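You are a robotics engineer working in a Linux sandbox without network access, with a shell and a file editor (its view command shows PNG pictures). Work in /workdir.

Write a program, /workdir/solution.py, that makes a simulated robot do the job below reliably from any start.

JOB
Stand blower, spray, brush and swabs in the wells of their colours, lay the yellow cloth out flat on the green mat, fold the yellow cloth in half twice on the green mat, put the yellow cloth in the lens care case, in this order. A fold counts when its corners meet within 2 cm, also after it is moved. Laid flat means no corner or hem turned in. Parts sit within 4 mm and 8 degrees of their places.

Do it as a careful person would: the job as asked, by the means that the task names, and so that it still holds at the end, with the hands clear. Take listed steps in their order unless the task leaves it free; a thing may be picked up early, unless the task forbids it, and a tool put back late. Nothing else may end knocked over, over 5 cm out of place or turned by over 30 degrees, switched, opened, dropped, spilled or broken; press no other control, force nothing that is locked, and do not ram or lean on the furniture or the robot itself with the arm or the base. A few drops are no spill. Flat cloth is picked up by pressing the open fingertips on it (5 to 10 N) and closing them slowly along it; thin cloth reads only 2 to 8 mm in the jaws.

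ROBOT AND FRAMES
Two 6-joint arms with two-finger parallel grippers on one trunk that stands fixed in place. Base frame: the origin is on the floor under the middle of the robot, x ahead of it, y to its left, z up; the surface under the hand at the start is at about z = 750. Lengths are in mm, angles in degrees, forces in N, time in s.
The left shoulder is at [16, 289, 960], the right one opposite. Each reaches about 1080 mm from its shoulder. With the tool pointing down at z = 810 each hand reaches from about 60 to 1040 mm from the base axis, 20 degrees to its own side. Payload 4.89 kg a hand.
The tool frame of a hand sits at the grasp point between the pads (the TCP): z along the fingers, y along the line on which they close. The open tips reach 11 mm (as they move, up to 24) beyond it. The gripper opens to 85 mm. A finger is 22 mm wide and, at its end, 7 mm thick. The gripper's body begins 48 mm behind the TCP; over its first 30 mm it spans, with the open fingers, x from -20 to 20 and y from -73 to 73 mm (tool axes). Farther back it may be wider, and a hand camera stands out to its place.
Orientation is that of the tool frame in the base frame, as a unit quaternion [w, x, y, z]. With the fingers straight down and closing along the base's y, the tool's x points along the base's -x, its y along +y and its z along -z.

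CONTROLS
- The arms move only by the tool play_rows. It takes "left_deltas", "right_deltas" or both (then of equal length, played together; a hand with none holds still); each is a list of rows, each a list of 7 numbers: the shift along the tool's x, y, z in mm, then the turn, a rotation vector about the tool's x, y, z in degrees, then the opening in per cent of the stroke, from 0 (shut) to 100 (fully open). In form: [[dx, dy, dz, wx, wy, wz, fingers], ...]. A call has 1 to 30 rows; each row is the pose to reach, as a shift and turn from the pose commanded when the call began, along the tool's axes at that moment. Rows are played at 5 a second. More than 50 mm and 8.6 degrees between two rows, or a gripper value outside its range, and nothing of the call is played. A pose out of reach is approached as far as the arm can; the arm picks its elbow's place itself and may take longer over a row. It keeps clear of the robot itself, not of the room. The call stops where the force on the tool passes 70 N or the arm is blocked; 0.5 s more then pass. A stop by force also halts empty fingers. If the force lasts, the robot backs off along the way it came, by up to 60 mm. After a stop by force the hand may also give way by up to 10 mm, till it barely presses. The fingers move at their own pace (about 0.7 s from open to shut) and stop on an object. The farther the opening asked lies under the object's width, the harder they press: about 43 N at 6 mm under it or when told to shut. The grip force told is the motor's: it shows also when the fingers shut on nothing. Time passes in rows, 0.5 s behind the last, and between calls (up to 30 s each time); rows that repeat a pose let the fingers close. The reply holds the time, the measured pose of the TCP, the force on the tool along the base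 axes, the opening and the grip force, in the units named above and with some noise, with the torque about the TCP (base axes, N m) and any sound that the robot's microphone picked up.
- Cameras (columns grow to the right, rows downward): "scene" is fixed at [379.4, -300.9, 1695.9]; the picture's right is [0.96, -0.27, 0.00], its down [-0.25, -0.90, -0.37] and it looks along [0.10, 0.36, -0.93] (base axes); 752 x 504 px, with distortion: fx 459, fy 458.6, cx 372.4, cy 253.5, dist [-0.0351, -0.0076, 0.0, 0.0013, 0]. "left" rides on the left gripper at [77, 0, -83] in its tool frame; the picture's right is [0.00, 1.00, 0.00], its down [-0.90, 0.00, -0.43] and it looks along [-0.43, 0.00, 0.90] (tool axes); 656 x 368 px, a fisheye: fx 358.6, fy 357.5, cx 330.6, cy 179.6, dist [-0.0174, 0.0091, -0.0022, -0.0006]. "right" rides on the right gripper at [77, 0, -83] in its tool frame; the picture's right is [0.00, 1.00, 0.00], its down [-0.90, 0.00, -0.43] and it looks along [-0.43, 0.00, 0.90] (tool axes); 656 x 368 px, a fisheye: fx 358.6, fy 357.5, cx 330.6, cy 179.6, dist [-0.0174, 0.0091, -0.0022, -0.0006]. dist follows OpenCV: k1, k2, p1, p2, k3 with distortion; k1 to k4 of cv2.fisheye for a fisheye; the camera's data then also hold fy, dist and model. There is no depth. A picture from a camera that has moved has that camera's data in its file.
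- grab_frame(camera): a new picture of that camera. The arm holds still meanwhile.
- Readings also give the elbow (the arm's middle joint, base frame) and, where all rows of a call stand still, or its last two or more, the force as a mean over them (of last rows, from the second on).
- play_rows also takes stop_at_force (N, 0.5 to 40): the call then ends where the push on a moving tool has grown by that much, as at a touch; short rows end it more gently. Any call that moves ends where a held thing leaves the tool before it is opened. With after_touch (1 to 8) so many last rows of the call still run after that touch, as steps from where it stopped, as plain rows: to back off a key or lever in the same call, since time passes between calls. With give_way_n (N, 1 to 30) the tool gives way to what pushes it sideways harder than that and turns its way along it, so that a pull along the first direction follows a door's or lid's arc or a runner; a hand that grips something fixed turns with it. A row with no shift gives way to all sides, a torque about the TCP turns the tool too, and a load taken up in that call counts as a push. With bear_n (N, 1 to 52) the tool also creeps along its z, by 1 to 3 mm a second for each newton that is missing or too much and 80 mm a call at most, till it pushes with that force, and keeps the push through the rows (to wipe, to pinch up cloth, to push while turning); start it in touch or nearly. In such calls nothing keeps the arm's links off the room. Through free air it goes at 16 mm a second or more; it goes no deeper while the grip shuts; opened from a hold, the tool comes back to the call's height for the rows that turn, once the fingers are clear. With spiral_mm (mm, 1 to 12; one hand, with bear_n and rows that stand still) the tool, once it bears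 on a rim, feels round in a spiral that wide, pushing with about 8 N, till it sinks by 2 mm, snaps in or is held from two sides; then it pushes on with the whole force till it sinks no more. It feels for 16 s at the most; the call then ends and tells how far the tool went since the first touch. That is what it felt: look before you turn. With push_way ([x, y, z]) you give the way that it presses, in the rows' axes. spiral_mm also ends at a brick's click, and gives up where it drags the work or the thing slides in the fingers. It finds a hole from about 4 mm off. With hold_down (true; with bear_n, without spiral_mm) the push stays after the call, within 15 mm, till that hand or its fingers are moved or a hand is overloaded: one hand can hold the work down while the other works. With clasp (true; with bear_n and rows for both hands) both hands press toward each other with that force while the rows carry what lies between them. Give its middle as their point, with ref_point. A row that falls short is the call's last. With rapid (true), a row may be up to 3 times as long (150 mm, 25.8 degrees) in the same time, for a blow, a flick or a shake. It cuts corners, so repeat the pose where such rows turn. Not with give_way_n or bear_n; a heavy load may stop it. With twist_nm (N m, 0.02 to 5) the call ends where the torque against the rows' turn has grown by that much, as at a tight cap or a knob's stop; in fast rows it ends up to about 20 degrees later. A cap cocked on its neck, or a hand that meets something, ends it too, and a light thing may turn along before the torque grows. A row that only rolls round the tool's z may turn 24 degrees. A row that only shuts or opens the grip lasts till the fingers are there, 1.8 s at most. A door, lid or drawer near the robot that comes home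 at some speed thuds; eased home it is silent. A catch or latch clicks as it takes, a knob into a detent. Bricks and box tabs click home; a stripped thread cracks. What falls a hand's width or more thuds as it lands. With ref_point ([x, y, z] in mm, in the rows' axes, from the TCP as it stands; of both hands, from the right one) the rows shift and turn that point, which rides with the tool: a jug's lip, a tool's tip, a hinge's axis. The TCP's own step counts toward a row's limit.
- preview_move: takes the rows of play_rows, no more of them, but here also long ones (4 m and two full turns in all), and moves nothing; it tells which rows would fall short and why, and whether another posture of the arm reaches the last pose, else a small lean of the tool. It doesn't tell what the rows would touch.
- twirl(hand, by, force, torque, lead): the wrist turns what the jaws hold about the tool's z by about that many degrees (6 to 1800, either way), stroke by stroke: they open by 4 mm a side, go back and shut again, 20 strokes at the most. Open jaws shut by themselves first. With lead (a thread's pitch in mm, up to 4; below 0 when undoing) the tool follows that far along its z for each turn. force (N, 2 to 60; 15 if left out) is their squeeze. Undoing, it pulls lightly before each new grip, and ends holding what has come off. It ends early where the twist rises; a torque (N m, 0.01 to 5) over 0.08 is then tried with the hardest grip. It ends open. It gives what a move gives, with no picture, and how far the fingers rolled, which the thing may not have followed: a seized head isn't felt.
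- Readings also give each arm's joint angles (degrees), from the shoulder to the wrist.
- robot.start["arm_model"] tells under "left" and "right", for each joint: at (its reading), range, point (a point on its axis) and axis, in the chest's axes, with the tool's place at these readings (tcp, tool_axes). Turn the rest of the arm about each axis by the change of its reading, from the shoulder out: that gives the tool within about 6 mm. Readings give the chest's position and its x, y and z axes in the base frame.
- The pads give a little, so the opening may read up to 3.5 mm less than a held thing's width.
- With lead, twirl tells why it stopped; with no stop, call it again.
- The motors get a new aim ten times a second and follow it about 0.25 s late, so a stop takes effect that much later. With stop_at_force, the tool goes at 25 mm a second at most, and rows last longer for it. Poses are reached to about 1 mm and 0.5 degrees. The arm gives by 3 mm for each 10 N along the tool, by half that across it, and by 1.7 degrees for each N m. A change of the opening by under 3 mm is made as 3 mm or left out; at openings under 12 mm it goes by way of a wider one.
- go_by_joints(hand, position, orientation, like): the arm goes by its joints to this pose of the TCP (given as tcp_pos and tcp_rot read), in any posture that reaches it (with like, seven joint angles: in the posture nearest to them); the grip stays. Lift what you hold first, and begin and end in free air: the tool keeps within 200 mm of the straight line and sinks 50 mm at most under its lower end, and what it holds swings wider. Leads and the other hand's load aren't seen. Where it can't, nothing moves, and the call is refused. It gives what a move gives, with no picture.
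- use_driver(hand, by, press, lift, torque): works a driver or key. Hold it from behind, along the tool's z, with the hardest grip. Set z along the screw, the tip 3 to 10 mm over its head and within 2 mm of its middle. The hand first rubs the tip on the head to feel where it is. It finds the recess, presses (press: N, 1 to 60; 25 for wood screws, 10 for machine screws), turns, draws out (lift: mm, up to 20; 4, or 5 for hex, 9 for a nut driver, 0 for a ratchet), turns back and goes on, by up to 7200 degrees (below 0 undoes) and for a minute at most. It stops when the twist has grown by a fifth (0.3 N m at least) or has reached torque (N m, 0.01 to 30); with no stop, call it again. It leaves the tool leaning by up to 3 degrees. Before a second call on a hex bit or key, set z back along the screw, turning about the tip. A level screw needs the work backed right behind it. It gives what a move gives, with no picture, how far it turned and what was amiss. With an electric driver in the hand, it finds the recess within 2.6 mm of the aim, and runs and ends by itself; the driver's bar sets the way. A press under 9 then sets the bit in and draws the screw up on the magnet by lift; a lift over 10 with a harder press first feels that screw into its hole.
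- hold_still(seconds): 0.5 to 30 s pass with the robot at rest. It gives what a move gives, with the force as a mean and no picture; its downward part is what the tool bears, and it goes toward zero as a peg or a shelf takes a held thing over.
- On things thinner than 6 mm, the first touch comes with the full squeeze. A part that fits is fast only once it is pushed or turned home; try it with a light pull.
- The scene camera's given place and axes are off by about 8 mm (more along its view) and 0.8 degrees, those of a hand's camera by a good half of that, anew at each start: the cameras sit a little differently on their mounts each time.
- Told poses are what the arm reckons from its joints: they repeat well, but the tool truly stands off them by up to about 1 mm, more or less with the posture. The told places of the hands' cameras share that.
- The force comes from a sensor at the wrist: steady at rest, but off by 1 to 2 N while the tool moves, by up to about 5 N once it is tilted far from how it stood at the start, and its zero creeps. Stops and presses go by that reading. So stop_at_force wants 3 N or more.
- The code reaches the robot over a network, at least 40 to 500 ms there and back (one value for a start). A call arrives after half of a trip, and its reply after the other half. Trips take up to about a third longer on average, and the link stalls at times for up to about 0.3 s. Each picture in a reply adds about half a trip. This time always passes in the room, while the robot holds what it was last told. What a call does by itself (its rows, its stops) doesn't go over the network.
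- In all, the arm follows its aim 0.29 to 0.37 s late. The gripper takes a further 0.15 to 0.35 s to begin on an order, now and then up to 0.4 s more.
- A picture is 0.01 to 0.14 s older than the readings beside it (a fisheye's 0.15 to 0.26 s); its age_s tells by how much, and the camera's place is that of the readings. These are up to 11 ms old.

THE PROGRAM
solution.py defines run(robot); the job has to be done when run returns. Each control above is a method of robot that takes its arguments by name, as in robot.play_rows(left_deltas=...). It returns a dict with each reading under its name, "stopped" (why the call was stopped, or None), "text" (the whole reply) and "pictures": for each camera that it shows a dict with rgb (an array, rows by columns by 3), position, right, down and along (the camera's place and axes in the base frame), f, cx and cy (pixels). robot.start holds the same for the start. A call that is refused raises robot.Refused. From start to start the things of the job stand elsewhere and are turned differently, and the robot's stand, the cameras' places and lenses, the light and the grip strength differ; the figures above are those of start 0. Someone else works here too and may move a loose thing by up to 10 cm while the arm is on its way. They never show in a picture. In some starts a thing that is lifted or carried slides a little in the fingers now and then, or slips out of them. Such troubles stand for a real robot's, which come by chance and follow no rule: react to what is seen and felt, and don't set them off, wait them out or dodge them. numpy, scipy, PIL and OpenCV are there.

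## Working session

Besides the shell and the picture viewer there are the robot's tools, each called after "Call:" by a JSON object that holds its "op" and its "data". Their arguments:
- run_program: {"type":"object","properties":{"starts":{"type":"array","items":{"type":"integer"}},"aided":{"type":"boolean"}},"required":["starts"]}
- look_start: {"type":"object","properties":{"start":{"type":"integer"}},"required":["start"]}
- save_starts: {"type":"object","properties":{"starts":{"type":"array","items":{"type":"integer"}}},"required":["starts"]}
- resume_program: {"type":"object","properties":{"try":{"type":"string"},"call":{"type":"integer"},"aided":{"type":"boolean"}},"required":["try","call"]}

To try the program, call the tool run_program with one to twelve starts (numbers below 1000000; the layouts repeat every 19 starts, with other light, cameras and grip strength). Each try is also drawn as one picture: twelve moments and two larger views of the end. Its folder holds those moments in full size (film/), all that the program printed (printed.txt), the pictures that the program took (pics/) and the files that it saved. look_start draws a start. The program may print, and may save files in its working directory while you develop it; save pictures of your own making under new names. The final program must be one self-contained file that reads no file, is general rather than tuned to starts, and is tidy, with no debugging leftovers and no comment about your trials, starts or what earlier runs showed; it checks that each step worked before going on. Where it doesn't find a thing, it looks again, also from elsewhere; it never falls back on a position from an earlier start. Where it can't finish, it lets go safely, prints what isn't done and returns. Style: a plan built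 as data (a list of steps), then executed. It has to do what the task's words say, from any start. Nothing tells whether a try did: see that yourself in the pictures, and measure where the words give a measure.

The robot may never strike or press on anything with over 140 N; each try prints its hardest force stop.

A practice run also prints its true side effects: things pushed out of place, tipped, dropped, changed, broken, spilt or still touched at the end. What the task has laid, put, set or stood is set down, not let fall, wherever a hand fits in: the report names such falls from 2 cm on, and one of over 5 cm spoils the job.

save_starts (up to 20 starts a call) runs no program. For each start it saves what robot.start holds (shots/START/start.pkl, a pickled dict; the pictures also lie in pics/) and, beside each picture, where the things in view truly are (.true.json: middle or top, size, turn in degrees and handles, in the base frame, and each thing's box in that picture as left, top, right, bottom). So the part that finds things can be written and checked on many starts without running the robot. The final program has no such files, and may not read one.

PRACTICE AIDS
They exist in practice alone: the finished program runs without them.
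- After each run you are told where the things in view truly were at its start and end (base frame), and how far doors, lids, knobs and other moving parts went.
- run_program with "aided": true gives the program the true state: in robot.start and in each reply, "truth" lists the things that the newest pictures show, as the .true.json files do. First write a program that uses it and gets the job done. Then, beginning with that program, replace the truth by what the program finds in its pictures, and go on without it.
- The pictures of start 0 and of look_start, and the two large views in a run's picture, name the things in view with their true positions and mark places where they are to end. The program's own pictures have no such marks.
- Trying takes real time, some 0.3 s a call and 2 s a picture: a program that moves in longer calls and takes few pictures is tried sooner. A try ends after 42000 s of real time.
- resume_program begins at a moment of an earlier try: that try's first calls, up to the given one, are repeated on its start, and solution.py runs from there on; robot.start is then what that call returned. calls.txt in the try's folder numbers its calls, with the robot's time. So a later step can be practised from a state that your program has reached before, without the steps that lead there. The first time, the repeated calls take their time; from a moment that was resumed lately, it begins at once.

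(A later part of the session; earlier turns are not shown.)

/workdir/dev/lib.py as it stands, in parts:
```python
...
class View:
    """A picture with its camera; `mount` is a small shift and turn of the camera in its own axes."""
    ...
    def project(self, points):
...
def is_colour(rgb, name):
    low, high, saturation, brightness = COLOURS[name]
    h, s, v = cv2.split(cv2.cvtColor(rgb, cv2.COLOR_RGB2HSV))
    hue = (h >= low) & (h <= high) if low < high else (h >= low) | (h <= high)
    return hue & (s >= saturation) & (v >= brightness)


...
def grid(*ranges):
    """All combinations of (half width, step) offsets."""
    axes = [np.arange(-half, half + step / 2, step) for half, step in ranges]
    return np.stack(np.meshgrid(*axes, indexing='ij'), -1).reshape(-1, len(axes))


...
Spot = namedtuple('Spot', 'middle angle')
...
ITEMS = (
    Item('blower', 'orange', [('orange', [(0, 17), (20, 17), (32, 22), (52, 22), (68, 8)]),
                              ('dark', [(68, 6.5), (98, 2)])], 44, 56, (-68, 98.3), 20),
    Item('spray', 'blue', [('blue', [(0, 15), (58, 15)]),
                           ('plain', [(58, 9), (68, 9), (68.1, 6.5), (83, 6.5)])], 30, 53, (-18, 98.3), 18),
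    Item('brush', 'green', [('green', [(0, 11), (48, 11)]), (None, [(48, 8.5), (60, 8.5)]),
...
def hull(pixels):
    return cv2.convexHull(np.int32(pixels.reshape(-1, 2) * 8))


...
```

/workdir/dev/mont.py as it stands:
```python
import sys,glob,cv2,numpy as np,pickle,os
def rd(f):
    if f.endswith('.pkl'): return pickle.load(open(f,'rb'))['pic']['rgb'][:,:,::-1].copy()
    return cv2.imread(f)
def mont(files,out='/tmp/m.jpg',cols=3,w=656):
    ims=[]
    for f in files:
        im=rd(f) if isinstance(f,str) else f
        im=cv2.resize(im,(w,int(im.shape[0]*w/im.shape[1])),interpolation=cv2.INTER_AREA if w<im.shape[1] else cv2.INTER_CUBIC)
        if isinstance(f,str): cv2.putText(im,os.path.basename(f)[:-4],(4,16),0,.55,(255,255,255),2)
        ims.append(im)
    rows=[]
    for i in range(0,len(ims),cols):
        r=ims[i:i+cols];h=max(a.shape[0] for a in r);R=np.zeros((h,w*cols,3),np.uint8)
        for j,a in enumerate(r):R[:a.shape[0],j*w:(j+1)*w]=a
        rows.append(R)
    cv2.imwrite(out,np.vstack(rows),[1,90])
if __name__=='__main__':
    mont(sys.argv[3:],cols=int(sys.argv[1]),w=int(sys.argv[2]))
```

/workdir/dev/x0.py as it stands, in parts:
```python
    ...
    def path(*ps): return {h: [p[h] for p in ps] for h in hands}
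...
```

View /tmp/m.jpg

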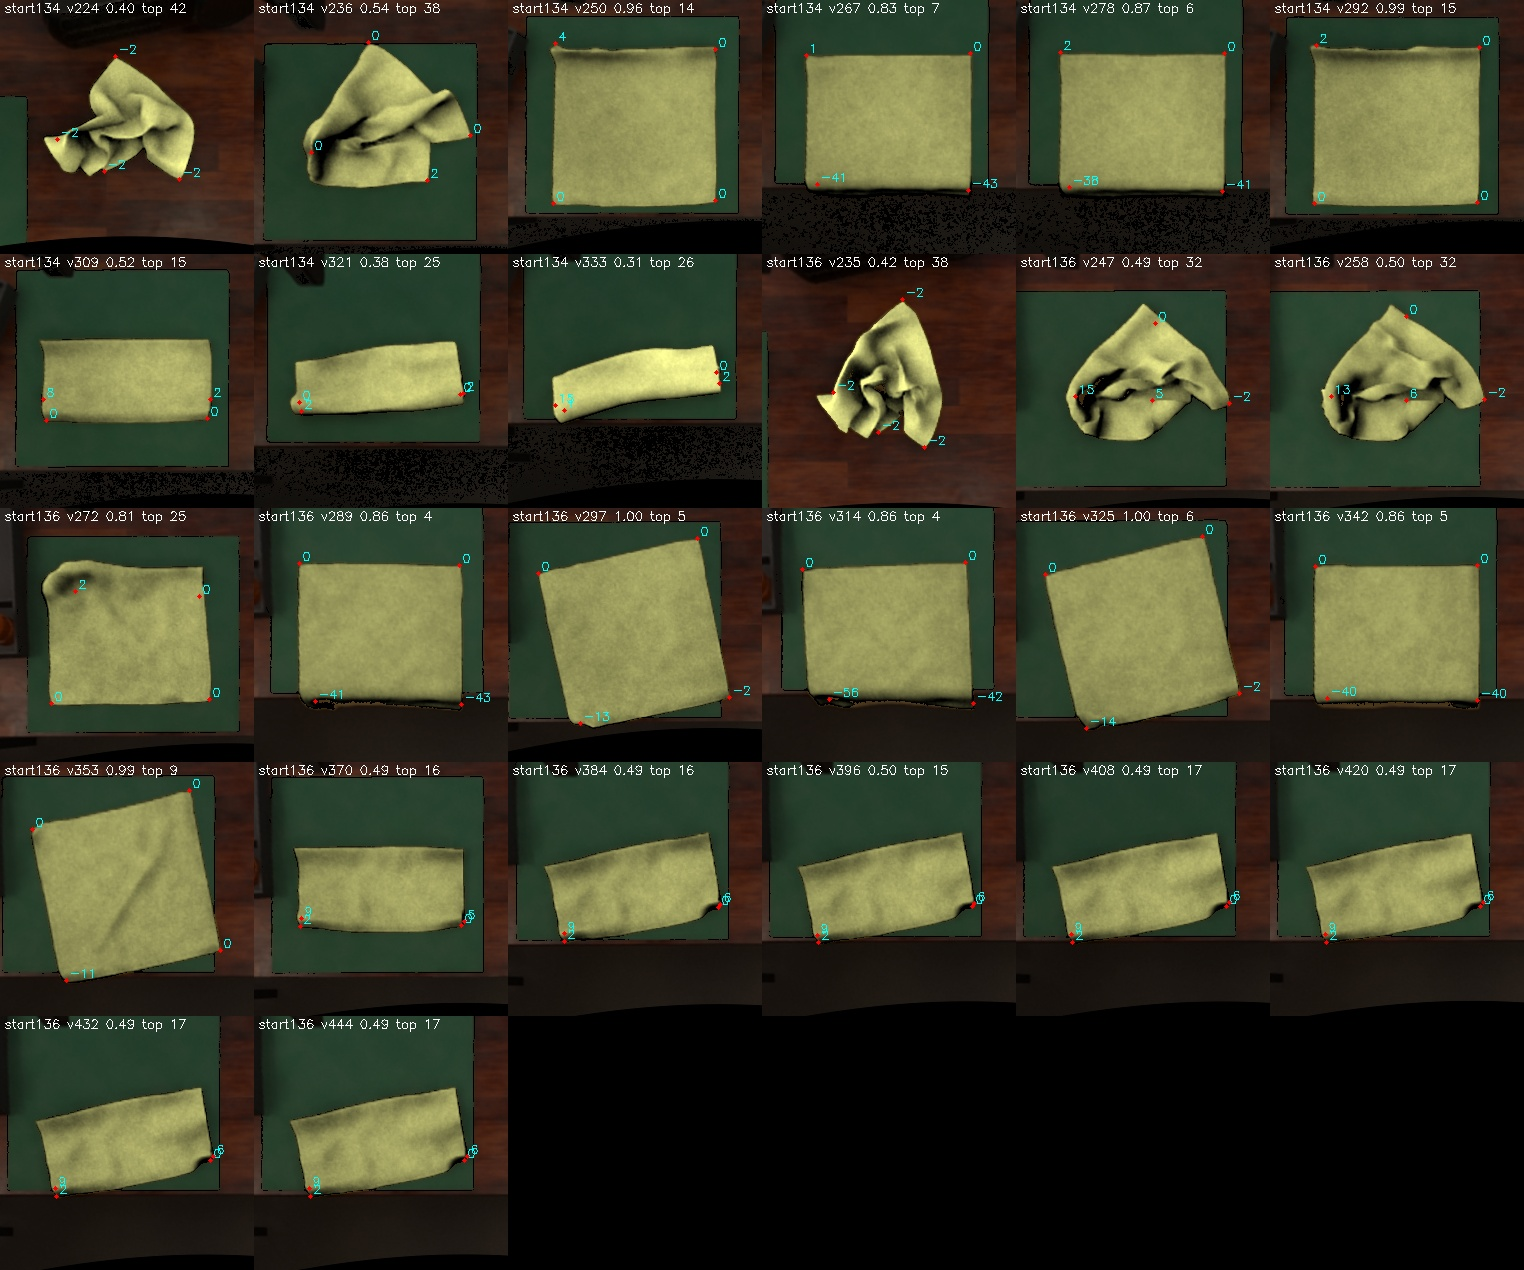

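```bash
cd /workdir; f(){ sed 's/|[0-9]*\]/]/; s/array//g; s/  */ /g; s/, /,/g; s/\[ /[/g; s/ ,/,/g' | cut -c1-200; }; sed -n '/^\[268 /,/^\[276 /p;/^\[313 /,/^\[318 /p' runs/023_start134/log.txt | grep move | f; echo; sed -n '/^\[290 /,/^\[295 /p;/^\[376 /,/^\[381 /p;/^\[400 /,/^\[405 /p' runs/023_start136/log.txt | grep move | f; ls runs/023_start134/v3[0-3]* runs/023_start136/v3[7-9]* runs/023_start136/v40* | cut -d/ -f3 | tr '\n' ' '; python dev/mont.py 2 656 runs/023_start134/v311_left.pkl runs/023_start134/v317_left.pkl runs/023_start134/v329_left.pkl runs/023_start136/v380_left.pkl  runs/023_start136/v398_left.pkl runs/023_start136/v404_left.pkl
```

```text
[268 592.0] move None {} ('left',([561.,87.5,821.4]),([-0.1,-0.4,0. ]),0.0) ('right',([559.8,-90.2,820.2]),([0.5,-0.2,0.6]),0.0)
[269 593.6] move None {} ('left',([560.5,87.9,783.1]),([-0.3,-0.3,0.3]),0.0) ('right',([559.9,-90.1,783. ]),([1.,-0.3,0.4]),0.0)
[270 595.8] move None {'bear_n': 5} ('left',([560.7,87.7,777.8]),([-1.1,-0.1,4.2]),0.0) ('right',([559.5,-90.4,777.3]),([-2.1,-1.7,9.4]),0.0)
[271 600.3] move None {'bear_n': 5} ('left',([640.7,92.3,776.3]),([-5.4,-0.2,6. ]),0.0) ('right',([641.1,-87.6,775.9]),([-4.2,0.2,6.5]),0.0)
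[272 601.9] move None {} ('left',([641.9,92.2,820.3]),([-0.3,-0.6,-0.5]),0.0) ('right',([641.4,-87.8,819.3]),([0.7,-0.3,-0.8]),0.0)
[273 606.3] move None {} ('left',([485.1,133.4,1115.8]),([-0.1,-0.3,-0.2]),84.8) ('right',([485.3,-127.1,1116.9]),([1.1,0.1,-0.3]),85.2)
[276 609.9] move None {} ('left',([392.8,130.1,1237.1]),([-0.3,-0.1,-0.4]),84.8) ('right',([393.4,-130.2,1236.4]),([0.6,-0.6,-0.6]),85.2)
[313 691.5] move None {} ('left',([607.8,93.8,821. ]),([-0.6,-0.3,-0.4]),27.6) ('right',([608.7,-89.3,820.1]),([1.1,-0.6,-0.1]),28.4)
[314 693.1] move None {} ('left',([608.3,94.,782.3]),([-0.5,-0.2,0.3]),27.6) ('right',([608.9,-89.4,781.6]),([0.9,-0.9,-0.1]),28.4)
[315 695.3] move None {'bear_n': 2.5} ('left',([608.1,94.,777.4]),([-0.6,-0.1,0.1]),27.6) ('right',([609.1,-89.2,776. ]),([1.,-0.4,0.3]),28.4)
[316 700.6] move None {} ('left',([510.,94.6,778.2]),([0.2,0.2,-0.1]),27.6) ('right',([509.,-90.1,776.8]),([1.4,-0.7,-0.4]),28.4)
[318 703.1] move None {} ('left',([522.,93.9,858.6]),([-0.5,-0.3,-0.5]),27.6) ('right',([520.8,-89.5,856.9]),([0.7,-0.5,-0.7]),28.4)

[290 653.1] move None {} ('left',([710.9,146.,820.2]),([0.,0.7,0.4]),0.0) ('right',([712.,-34.3,822.2]),([0.2,0.3,-0.5]),0.0)
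[291 654.5] move None {} ('left',([710.9,146.,782.7]),([-0.3,0.4,-0.2]),0.0) ('right',([711.5,-34.4,783.5]),([-0.1,-0.2,-0.6]),0.0)
[292 656.5] move None {'bear_n': 5} ('left',([710.9,146.2,776.2]),([-1.4,0.8,6.5]),0.0) ('right',([711.7,-34.,777.1]),([-1.9,-0.8,6. ]),0.0)
[293 660.9] move None {'bear_n': 5} ('left',([789.7,141.5,775. ]),([-6.1,0.5,5.9]),0.0) ('right',([790.1,-38.7,777.2]),([-5.3,0.8,5.3]),0.0)
[294 662.2] move None {} ('left',([790.6,141.5,817.7]),([0.1,0.3,-0.1]),0.0) ('right',([791.1,-38.9,819.4]),([-0.2,0.,-1.1]),0.0)
[295 666.4] move None {} ('left',([634.7,179.2,1115.7]),([0.,0.2,0.2]),85.2) ('right',([636.4,-78.7,1115.2]),([0.6,-0.3,-1. ]),85.2)
[376 825.0] move None {} ('left',([755.2,144.8,820.6]),([-0.2,-0.4,0.3]),28.4) ('right',([755.1,-38.9,821.2]),([-0.2,-0.3,-0.6]),27.6)
[377 826.3] move None {} ('left',([755.1,145.,782.1]),([-0.6,0.2,0.5]),28.4) ('right',([754.9,-39.,783. ]),([-0.3,-0.3,-0.6]),27.6)
[378 828.3] move None {'bear_n': 2.5} ('left',([755.4,145.,778.2]),([-0.2,-0.2,0.7]),28.4) ('right',([755.3,-39.1,775.5]),([-0.3,-0.2,0.1]),27.6)
[379 833.7] move None {} ('left',([653.5,136.5,779.4]),([0.8,0.,0.3]),28.4) ('right',([696.2,-42.8,775.8]),([-0.1,-0.1,-0.9]),27.6)
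[381 835.6] move None {} ('left',([665.,139.2,859.2]),([0.,-0.1,-0.5]),28.4) ('right',([707.8,-40.2,855.8]),([-0.5,-0.2,-1.2]),27.6)
[400 860.0] move None {} ('left',([677.3,146.9,820. ]),([0.1,-0.5,0.2]),28.0) ('right',([714.7,-32.3,820.2]),([-0.5,0.,-0.7]),27.6)
[401 861.4] move None {} ('left',([676.4,147.2,782.1]),([-0.3,0.1,0.1]),28.0) ('right',([714.6,-32.2,782.7]),([-0.5,-0.1,-0.4]),27.6)
[402 863.4] move None {'bear_n': 2.5} ('left',([676.8,147.2,776.1]),([0.,0.,0.]),28.0) ('right',([714.8,-32.2,775.5]),([-0.7,-0.3,0.4]),27.6)
[403 865.5] move None {} ('left',([651.3,140.7,776.8]),([0.8,-0.4,0.1]),28.0) ('right',([688.5,-40.3,775.6]),([0.,-0.1,-0.5]),27.6)
[405 867.5] move None {} ('left',([662.3,144.,856.4]),([0.2,-0.1,-0.7]),28.0) ('right',([699.7,-37.1,856. ]),([-0.7,0.,-1.2]),27.6)
v308_left.pkl v309_right.pkl v311_left.pkl v312_right.pkl v317_left.pkl v320_left.pkl v321_right.pkl v323_left.pkl v324_right.pkl v329_left.pkl v332_left.pkl v333_right.pkl v370_right.pkl v374_left.pkl v375_right.pkl v380_left.pkl v383_left.pkl v384_right.pkl v386_left.pkl v387_right.pkl v392_left.pkl v395_left.pkl v396_right.pkl v398_left.pkl v399_right.pkl v404_left.pkl v407_left.pkl v408_right.pkl 
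```

View /tmp/m.jpg

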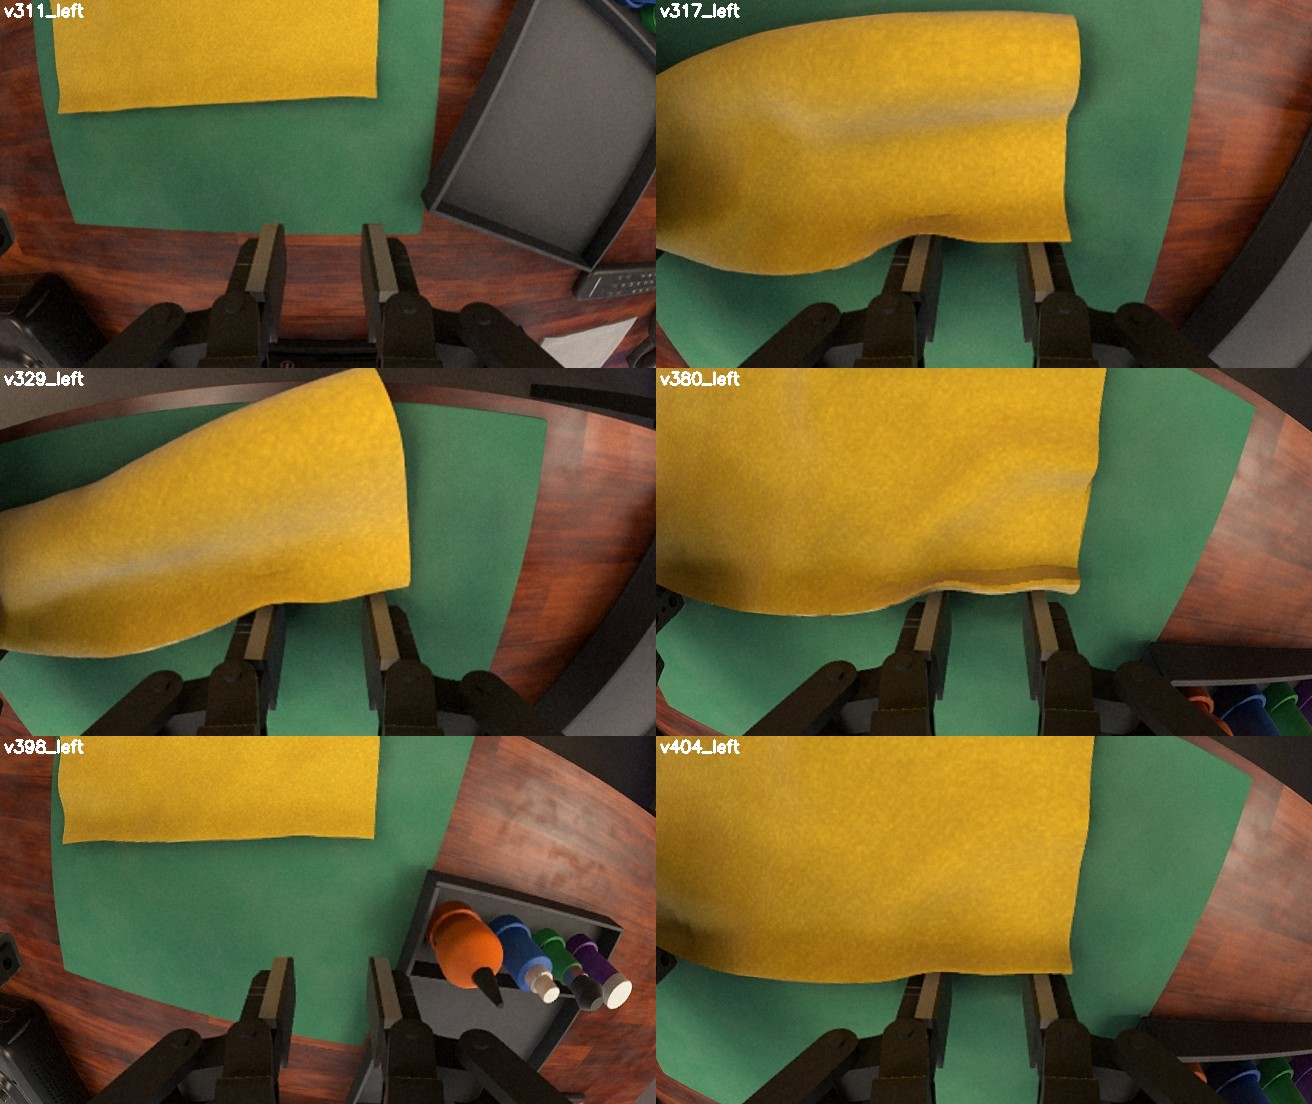

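```bash
cd /workdir; for r in 019 020 021 022; do for d in runs/${r}_*; do echo "== $d"; grep -hE 'GAPS|FACE|HELPER|SCOOP|PINCH' $d/log.txt | sed 's/|[0-9]*\]/]/; s/array//g; s/  */ /g; s/, /,/g' | cut -c1-110 | head -12; done; done
```

```text
+0..3), inner r 18.5,16.5,12.5,14.5 (1.5 clearance)
== runs/019_start100
[37 98.7] PINCH [4.3] [2.3]
[49 132.9] PINCH [3.5,2.3] [3.1,2.3]
[63 168.3] PINCH [2.3,2.3] [2.3,2.3]
== runs/019_start103
[37 89.5] PINCH [3.6] [3.6]
[49 119.9] PINCH [4.0,2.3] [2.0,2.3]
== runs/019_start105
[22 53.4] PINCH [4.1] [4.1]
[34 77.3] PINCH [3.6,2.4] [3.6,2.4]
[48 108.9] PINCH [3.6,2.4] [3.6,2.4]
[63 146.9] PINCH [12.0,2.4] [11.6,2.4]
== runs/019_start107
[22 58.1] PINCH [4.5] [3.2]
[34 85.7] PINCH [3.2,3.5] [3.2,2.9]
[57 138.2] PINCH [2.4,2.4] [2.4,2.4]
[102 230.5] PINCH [2.9,2.9] [2.9,2.9]
[114 249.1] GAPS fold1 [242,244,12,8,236,237]
[129 277.8] FACE 4.5 [-2.63 -0.8 0.63] [-7.5 0. 2.5]
[140 295.3] GAPS fold2 [55,47,10,18,52,44]
[152 316.4] GAPS dabbed [55,34,10,25,51,30]
[160 334.1] PINCH [4.0] [4.0]
[162 338.8] GAPS hang [33,29,28,20,19,32] 4.0
[170 353.6] GAPS moved F [25,20,24,21,4,23]
[178 367.7] GAPS dabbed [25,20,24,20,4,23]
== runs/019_start109
[37 88.7] PINCH [3.1] [2.7]
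[49 115.1] PINCH [1.6,2.7] [1.6,2.3]
[63 148.5] PINCH [2.3,2.3] [2.3,2.3]
[115 260.0] PINCH [2.3,2.7] [2.3,2.7]
[124 275.2] GAPS fold1 [211,203,12,17,207,198]
== runs/019_start110
[22 63.2] PINCH [3.2] [2.8]
[34 95.0] PINCH [2.0,0.0] [2.0,0.0]
[45 124.4] PINCH [2.4,3.2] [2.4,3.2]
[59 159.5] PINCH [2.4,2.4] [2.4,2.4]
== runs/019_start111
[22 60.4] PINCH [4.4] [3.9]
[34 93.3] PINCH [7.5,2.3] [2.9,2.3]
[48 133.4] PINCH [2.3,5.2] [2.3,2.3]
[62 167.2] PINCH [2.3,2.3] [2.3,2.3]
== runs/019_start112
[37 78.7] PINCH [3.6] [3.6]
[49 104.6] PINCH [6.8,2.4] [4.3,2.4]
[63 138.5] PINCH [2.4,2.4] [2.4,1.9]
== runs/019_start95
[37 83.8] PINCH [3.6] [3.2]
[49 109.8] PINCH [6.5,2.3] [2.9,2.3]
[64 143.2] PINCH [2.3,2.3] [2.3,2.3]
[109 230.4] PINCH [0.0,0.0] [0.0,0.0]
== runs/019_start96
[37 85.9] PINCH [4.4] [4.4]
[49 110.8] PINCH [1.5,2.2] [1.5,2.2]
[66 148.8] PINCH [2.2,2.2] [2.2,1.9]
[118 256.8] PINCH [3.0,3.3] [3.0,1.9]
[127 272.6] GAPS fold1 [10,245,226,238,219,19]
[142 304.4] FACE 3.0 [ 1.26 -0.07 3.13] [3.7 1.5 6.2]
[153 322.2] GAPS fold2 [16,17,38,21,34,45]
[165 344.9] GAPS dabbed [10,12,39,22,33,49]
[175 366.2] GAPS moved Q [10,13,41,23,36,52]
[183 388.7] PINCH [4.1] [3.7]
[185 393.4] GAPS hang [27,48,61,27,44,29] 3.7
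[193 408.7] GAPS moved D [4,24,48,21,46,30]
== runs/019_start97
[37 84.6] PINCH [9.6] [9.2]
[49 114.4] PINCH [3.7,8.1] [3.7,3.0]
[63 154.8] PINCH [6.7,5.9] [3.7,3.3]
[77 190.0] PINCH [10.7,2.2] [10.7,2.2]
== runs/019_start99
[22 59.4] PINCH [2.4] [2.4]
[45 117.6] PINCH [2.4,1.9] [2.4,1.9]
[59 154.2] PINCH [2.4,2.4] [2.4,2.4]
[103 244.6] PINCH [0.0,0.0] [0.0,0.0]
== runs/020_start0
== runs/021_start0
== runs/022_start114
[37 98.7] PINCH [4.3] [3.6]
[49 132.7] PINCH [2.0,2.3] [2.0,2.3]
[63 175.2] PINCH [0.0,3.6] [0.0,2.3]
[74 203.2] PINCH [2.3,2.3] [2.3,2.3]
[88 238.8] PINCH [0.0,1.7]
== runs/022_start115
[37 97.3] PINCH [3.9] [3.6]
[49 131.5] PINCH [8.8,2.3] [2.1,2.3]
[63 166.6] PINCH [2.3,0.0]
[85 213.0] PINCH [2.3,4.7] [2.3,2.1]
[99 247.7] PINCH [2.1,0.0]
[110 274.4] PINCH [2.3,7.3]
== runs/022_start116
[37 81.7] PINCH [6.8] [2.4]
[49 108.5] PINCH [2.4,5.2] [2.4,2.8]
[63 145.5] PINCH [2.8,2.8]
[80 183.3] PINCH [2.8,2.8]
[108 241.1] PINCH [5.6,2.8] [2.0,2.8]
[122 279.8] PINCH [2.8,0.8]
== runs/022_start119
[37 101.8] PINCH [3.3] [2.7]
[49 134.1] PINCH [7.5,2.4] [7.5,2.4]
[64 178.9] PINCH [2.4,8.1] [2.4,3.9]
[81 225.3] PINCH [8.7,2.4] [8.4,2.4]
[95 269.2] PINCH [2.4,9.9]
[112 316.6] PINCH [2.4,2.7]
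[129 359.0] PINCH [2.4,2.4] [2.4,2.4]
== runs/022_start120
[37 86.7] PINCH [3.8] [3.5]
[49 114.7] PINCH [4.5,2.4] [2.4,2.4]
[63 154.6] PINCH [2.4,2.1] [2.4,2.1]
[77 186.8] PINCH [2.1,0.0]
[89 209.7] PINCH [0.0,0.0]
== runs/022_start121
[37 84.7] PINCH [6.5] [4.0]
[49 115.0] PINCH [6.8,6.0] [3.5,2.0]
[63 145.6] PINCH [2.5,2.0] [2.5,2.0]
[77 184.5] PINCH [2.8,2.8] [2.8,2.8]
[91 221.1] PINCH [2.5,8.5] [2.5,2.5]
[110 257.6] PINCH [2.5,2.5] [2.5,2.5]
[129 295.7] PINCH [0.0,2.5]
== runs/022_start122
[37 84.6] PINCH [4.4] [4.4]
[49 114.5] PINCH [3.2,2.4] [3.2,2.4]
[74 181.0] PINCH [2.4,2.8] [2.4,2.8]
[88 213.2] PINCH [0.0,0.0]
[99 235.2] PINCH [0.0,2.4]
[110 262.8] PINCH [2.0,2.4]
== runs/022_start123
[37 84.5] PINCH [4.5] [3.8]
[49 113.5] PINCH [9.0,2.6] [2.9,2.6]
[63 151.2] PINCH [1.9,2.6] [1.9,2.6]
[77 186.9] PINCH [2.6,2.9]
[94 225.8] PINCH [2.6,6.4] [2.6,2.9]
== runs/022_start124
[22 68.8] PINCH [4.5] [4.5]
[34 103.5] PINCH [7.0,2.6] [1.9,2.6]
[48 142.8] PINCH [3.2,2.6] [3.2,2.6]
[75 222.8] PINCH [7.0,8.3] [1.9,2.9]
[89 265.5] PINCH [2.6,2.6] [2.6,2.6]
[103 305.0] PINCH [1.6,2.6] [1.6,2.6]
== runs/022_start125
[37 89.1] PINCH [3.6] [3.1]
[49 116.8] PINCH [4.4,2.3] [2.3,2.3]
[63 157.7] PINCH [2.9,2.3] [2.9,2.3]
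[77 193.1] PINCH [0.0,0.0]
[88 219.0] PINCH [2.3,2.3]
[105 255.7] PINCH [0.0,0.0]
[116 277.3] PINCH [0.0,2.1]
== runs/022_start126
[22 65.0] PINCH [2.8] [2.8]
[34 97.7] PINCH [8.0,5.6] [2.8,2.8]
[48 132.3] PINCH [2.4,2.4] [2.4,2.4]
== runs/022_start130
[22 73.0] PINCH [6.5] [2.9]
[34 110.2] PINCH [7.9,2.4] [2.9,2.4]
[48 153.8] PINCH [2.4,7.2] [2.4,2.4]
[62 198.2] PINCH [2.4,2.9] [2.4,2.9]
[76 241.3] PINCH [2.4,8.4] [2.4,7.9]
[91 285.9] PINCH [2.9,2.4]
[108 332.1] PINCH [2.9,6.7] [2.9,4.1]
```

```bash
cd /workdir
grep -n -i -E 'flip|lean' dev/e6.py dev/e13.py dev/e16.py dev/old_50_cloth_017.py | cut -c1-230 | head -24
```

```text
dev/e13.py:27:    air, two, hang, off, lean1, sc, side, lean2, pk = TABLE[START]
dev/e13.py:28:    V.update(air=air, two=two, hang=hang, off=off, lean1=lean1, scoop=SC[sc], side=side, lean2=lean2); note('V', TABLE[START])
dev/e16.py:109:def face_grip(rig, hand, place, inward, yaw, lean):
dev/e16.py:110:    shut = tips_at(Pose(None, yaw, 0.0), place, MAT_Z + 5, inward * lean)
dev/e16.py:121:def p3(b, over, lean2):
dev/e16.py:126:    if lean2 is not None:
dev/e16.py:135:            if 'right' in path: path['right'].append(tips_at(begin['right'], tips['right'][:2] + shift, z, -along * lean2 * max(2 * t / np.pi - .6, 0) / 1.4))
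dev/e16.py:141:        rig.go('right', p._replace(pos=p.pos - rotation(p).apply([0, 0, 40])), p._replace(pos=p.pos + at(along * 130, 130), lean=(0., 0.)), step=20); spy(rig, 'right'); ct('helper off')
dev/e16.py:147:    rig.go(hand, rig.changed(hand, 70, lean=(0., 0.)))
dev/e16.py:148:def p6(b, over, lean2):
dev/e16.py:157:                'left': tips_at(begin['left'], tips['left'][:2] + across * fwd + along * s, MAT_Z + z, -along * lean2 * share)}
dev/e16.py:161:    rig.go('left', p._replace(pos=p.pos - rotation(p).apply([0, 0, 40])), p._replace(pos=p.pos + at(across * 40 - along * 170, 130), lean=(0., 0.)), step=20)
dev/e16.py:191:    styles, kind, over, lean2 = TABLE[START]; V.update(air=12); note('V', TABLE[START])
dev/e16.py:196:        (p3 if kind == 3 else p6)(b, over, lean2); save_state(b, 'packet')
dev/old_50_cloth_017.py:94:            rig.go(hand, *rig.over(hand, rig.changed(hand, pos=at(bench.on_mat(60, 0), 830), lean=(0.0, 0.0)), 1000), step=30)
dev/old_50_cloth_017.py:341:    tilted = slid._replace(pos=slid.pos - at(inward * 0.4 * (tilt[1] - tilt[0]), 0), lean=begin.lean + inward * (tilt[1] - tilt[0]))
dev/old_50_cloth_017.py:391:                               lean=-along * 30 * max(2 * t / np.pi - 1, 0)) for t in np.radians(angles)]
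dev/old_50_cloth_017.py:411:    rig.go(hand, away, away._replace(pos=away.pos + [0, 0, 45], lean=(0.0, 0.0)), step=20)
dev/old_50_cloth_017.py:456:    lifted = rig.changed(hand, pos=at(edge + inward * 70, 900), lean=(0.0, 0.0))
```

```bash
cd /workdir; grep -n -i -E 'tilt|pitch' dev/e[3-7].py | cut -c1-240 | head -14; grep -n -E "lean1|V\['air'\]|V\['hang'\]" dev/*.py | grep -v -E 'lib.py|e17' | cut -c1-200 | head; grep -h "TRUE" runs/019_start107/log.txt | tail -12 | cut -c1-150
```

```text
dev/e13.py:27:    air, two, hang, off, lean1, sc, side, lean2, pk = TABLE[START]
dev/e13.py:28:    V.update(air=air, two=two, hang=hang, off=off, lean1=lean1, scoop=SC[sc], side=side, lean2=lean2); note('V', TABLE[START])
[178 367.7|2739] TRUE dabbed [[613, 68, 754], [599, 48, 757], [617, 52, 765], [598, 49, 753]] open 0.25 top 789.0 sides [25.0, 20.0, 23.0, 24.0]
[188 394.4|3057] TRUE hang [[614, 55, 822], [623, 22, 844], [637, 39, 830], [611, 38, 827]] open 0.1 top 979.0 sides [41.0, 26.0, 26.0, 18.0]
[196 408.9|3205] TRUE seen [[600, 48, 753], [591, 45, 756], [613, 57, 765], [589, 38, 756]] open 0.26 top 781.0 sides [10.0, 27.0, 32.0, 15.0]
[196 408.9|3205] TRUE moved [[600, 48, 753], [591, 45, 756], [613, 57, 765], [589, 38, 756]] open 0.26 top 781.0 sides [10.0, 27.0, 32.0, 15.0]
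[196 408.9|3205] TRUE before dab [[600, 48, 753], [591, 45, 756], [613, 57, 765], [589, 38, 756]] open 0.26 top 781.0 sides [10.0, 27.0, 32.0, 15.0]
[204 423.0|3274] TRUE seen [[600, 48, 753], [591, 44, 756], [613, 57, 765], [589, 38, 756]] open 0.26 top 781.0 sides [10.0, 27.0, 32.0, 15.0]
[204 423.0|3274] TRUE dabbed [[600, 48, 753], [591, 44, 756], [613, 57, 765], [589, 38, 756]] open 0.26 top 781.0 sides [10.0, 27.0, 32.0, 15.0]
[214 440.4|3387] TRUE seen [[617, 46, 753], [611, 41, 755], [632, 56, 765], [608, 36, 756]] open 0.26 top 786.0 sides [8.0, 28.0, 33.0, 14.0]
[214 440.4|3387] TRUE moved [[617, 46, 753], [611, 41, 755], [632, 56, 765], [608, 36, 756]] open 0.26 top 786.0 sides [8.0, 28.0, 33.0, 14.0]
[214 440.4|3387] TRUE before dab [[617, 46, 753], [611, 41, 755], [632, 56, 765], [608, 36, 756]] open 0.26 top 786.0 sides [8.0, 28.0, 33.0, 14.0]
[222 454.5|3464] TRUE seen [[617, 46, 753], [610, 41, 755], [632, 56, 765], [608, 36, 756]] open 0.26 top 786.0 sides [9.0, 28.0, 33.0, 14.0]
[222 454.5|3464] TRUE dabbed [[617, 46, 753], [610, 41, 755], [632, 56, 765], [608, 36, 756]] open 0.26 top 786.0 sides [9.0, 28.0, 33.0, 14.0]
```

```bash
cd /workdir
cat > dev/ds.py <<'E'
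# recorded views with truth
import sys,glob,re; sys.path.insert(0,'/workdir/dev')
import lib; from lib import *
NAMES=dict(zip(('blower','spray','brush','swabs'),('orange air blower','blue spray bottle','green lens brush','purple swab tube')))
def load(f):
    d=pickle.load(open(f,'rb')); T={t['name']:t for t in d['truth'] or [] if 'centre' in t}
    c=T.get('lens care case'); return View(d['pic'],d['mount'],d['gap']),T,(Spot(np.array(c['centre'][:2]),c['yaw']) if c else None),d
def logged(run,key):
    for L in sorted(glob.glob(f'/workdir/runs/{run}_start*/log.txt')):
        for line in open(L):
            m=re.match(r'\[(\d+) [^\]]*\] '+key+r' (\w+) (.*)',line)
            if m:
                f=glob.glob(os.path.dirname(L)+'/v%03d_*.pkl'%int(m[1]))
                if f: yield f[0],[i for i in ITEMS if i.name==m[2]][0],m[3]
E
cat > /tmp/o.py <<'E'
import sys; sys.path.insert(0,'/workdir/dev')
from ds import *
fs=[f for f,i,_ in logged('023','stands') if i.name=='blower'][::4]+[f for f,i,_ in logged('023','slid') if i.name=='blower'][::2]+['/workdir/runs/023_start139/v037_left.pkl','/workdir/runs/023_start139/v039_left.pkl']
for f in fs:
    v,T,c,d=load(f); t=T.get(NAMES['blower'])
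    if not t: continue
    s=cv2.GaussianBlur(v.rgb,(0,0),.7); r,g,b=np.moveaxis(s.astype(float)+4,-1,0); hue=(g-b)/np.maximum(r-b,1)
    m=np.zeros(r.shape,np.uint8); cv2.fillConvexPoly(m,hull(v.project(np.array(t['centre'])+[0,0,-6]+grid((10,10),(10,10),(10,10)))),1,shift=3); m=(m>0)&(r>b*1.3)&(v.clear>0)
    w=is_colour(s,'wood')&~ndimage.binary_dilation(m,iterations=45)
    if m.sum()<20: continue
    P=lambda a,k,q:np.percentile(a[k],q).round(2)
    print(f[19:37],'item hue',P(hue,m,[3,50,97]),'g/b',P(g/b,m,[3,50]),'r',P(r,m,[5,95]).astype(int),'| wood hue',P(hue,w,[25,50,95,99.5]),'g/b',P(g/b,w,[25,99]),'r',P(r,w,[50,99]).astype(int))
E
python /tmp/o.py
```

```text
tart133/v014_right item hue [0.22 0.36 0.38] g/b [1.13 2.88] r [ 24 176] | wood hue [0.23 0.28 0.5  0.5 ] g/b [1.13 2.06] r [ 84 153]
tart133/v092_left. item hue [0.17 0.35 0.37] g/b [1.12 2.33] r [ 47 241] | wood hue [0.17 0.2  0.38 0.48] g/b [1.14 1.96] r [111 166]
tart134/v027_right item hue [0.27 0.37 0.39] g/b [1.18 2.35] r [ 54 243] | wood hue [0.24 0.26 0.41 0.5 ] g/b [1.24 2.2 ] r [113 163]
tart135/v028_left. item hue [0.31 0.41 0.47] g/b [1.32 2.21] r [ 59 259] | wood hue [0.24 0.27 0.5  0.5 ] g/b [1.2  2.25] r [152 239]
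tart136/v014_left. item hue [0.28 0.36 0.38] g/b [1.16 2.47] r [ 48 243] | wood hue [0.24 0.3  0.5  0.5 ] g/b [1.18 2.28] r [ 96 175]
tart137/v014_right item hue [0.19 0.34 0.37] g/b [1.07 2.14] r [ 40 219] | wood hue [0.2  0.24 0.43 0.48] g/b [1.12 2.09] r [104 169]
tart139/v014_left. item hue [0.13 0.38 0.42] g/b [1.13 2.3 ] r [ 59 259] | wood hue [0.22 0.25 0.5  0.5 ] g/b [1.14 1.92] r [136 200]
tart139/v460_left. item hue [0.38 0.43 0.59] g/b [1.23 1.56] r [234 254] | wood hue [0.22 0.26 0.5  0.5 ] g/b [1.11 1.93] r [133 232]
tart141/v179_left. item hue [0.17 0.35 0.36] g/b [1.14 2.11] r [ 96 259] | wood hue [0.21 0.29 0.43 0.47] g/b [1.11 1.85] r [ 87 174]
tart143/v059_left. item hue [0.34 0.38 0.67] g/b [1.33 3.55] r [ 38 249] | wood hue [0.24 0.27 0.44 0.5 ] g/b [1.19 2.44] r [115 208]
tart143/v256_left. item hue [0.32 0.38 0.4 ] g/b [1.88 2.69] r [155 259] | wood hue [0.23 0.27 0.48 0.5 ] g/b [1.16 1.73] r [134 236]
tart145/v207_left. item hue [0.07 0.35 0.37] g/b [1.04 2.38] r [ 44 242] | wood hue [0.19 0.22 0.43 0.5 ] g/b [1.11 1.68] r [109 180]
tart146/v324_left. item hue [0.23 0.39 0.41] g/b [1.22 2.43] r [ 71 237] | wood hue [0.19 0.21 0.3  0.35] g/b [1.13 1.7 ] r [112 170]
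tart148/v159_left. item hue [0.08 0.37 0.39] g/b [1.03 2.51] r [ 49 259] | wood hue [0.2  0.23 0.45 0.5 ] g/b [1.14 1.71] r [115 185]
tart151/v064_left. item hue [0.33 0.37 0.62] g/b [1.3  3.63] r [ 36 235] | wood hue [0.21 0.24 0.35 0.5 ] g/b [1.19 3.  ] r [110 184]
tart133/v086_left. item hue [0.3  0.34 0.37] g/b [2.17 3.04] r [135 226] | wood hue [0.17 0.21 0.31 0.43] g/b [1.13 3.62] r [113 168]
tart135/v035_left. item hue [0.31 0.37 0.41] g/b [1.58 2.77] r [ 87 259] | wood hue [0.26 0.28 0.43 0.5 ] g/b [1.2  2.79] r [163 249]
tart137/v021_right item hue [0.28 0.32 0.37] g/b [1.54 1.96] r [167 211] | wood hue [0.22 0.29 0.44 0.48] g/b [1.1  3.08] r [102 227]
tart143/v064_left. item hue [0.32 0.37 0.4 ] g/b [1.21 3.26] r [ 34 238] | wood hue [0.23 0.25 0.42 0.5 ] g/b [1.21 2.82] r [110 177]
tart145/v021_left. item hue [0.29 0.34 0.36] g/b [1.31 3.07] r [ 92 203] | wood hue [0.2  0.22 0.33 0.41] g/b [1.11 2.62] r [122 205]
tart148/v021_left. item hue [0.3  0.36 0.38] g/b [1.3  3.38] r [ 51 207] | wood hue [0.22 0.24 0.4  0.5 ] g/b [1.14 2.83] r [115 186]
tart139/v037_left. item hue [0.36 0.42 0.53] g/b [1.3  1.66] r [200 247] | wood hue [0.22 0.26 0.47 0.5 ] g/b [1.14 2.47] r [131 232]
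tart139/v039_left. item hue [0.4  0.43 0.46] g/b [1.34 1.67] r [242 246] | wood hue [0.21 0.25 0.42 0.5 ] g/b [1.14 2.  ] r [146 238]
```

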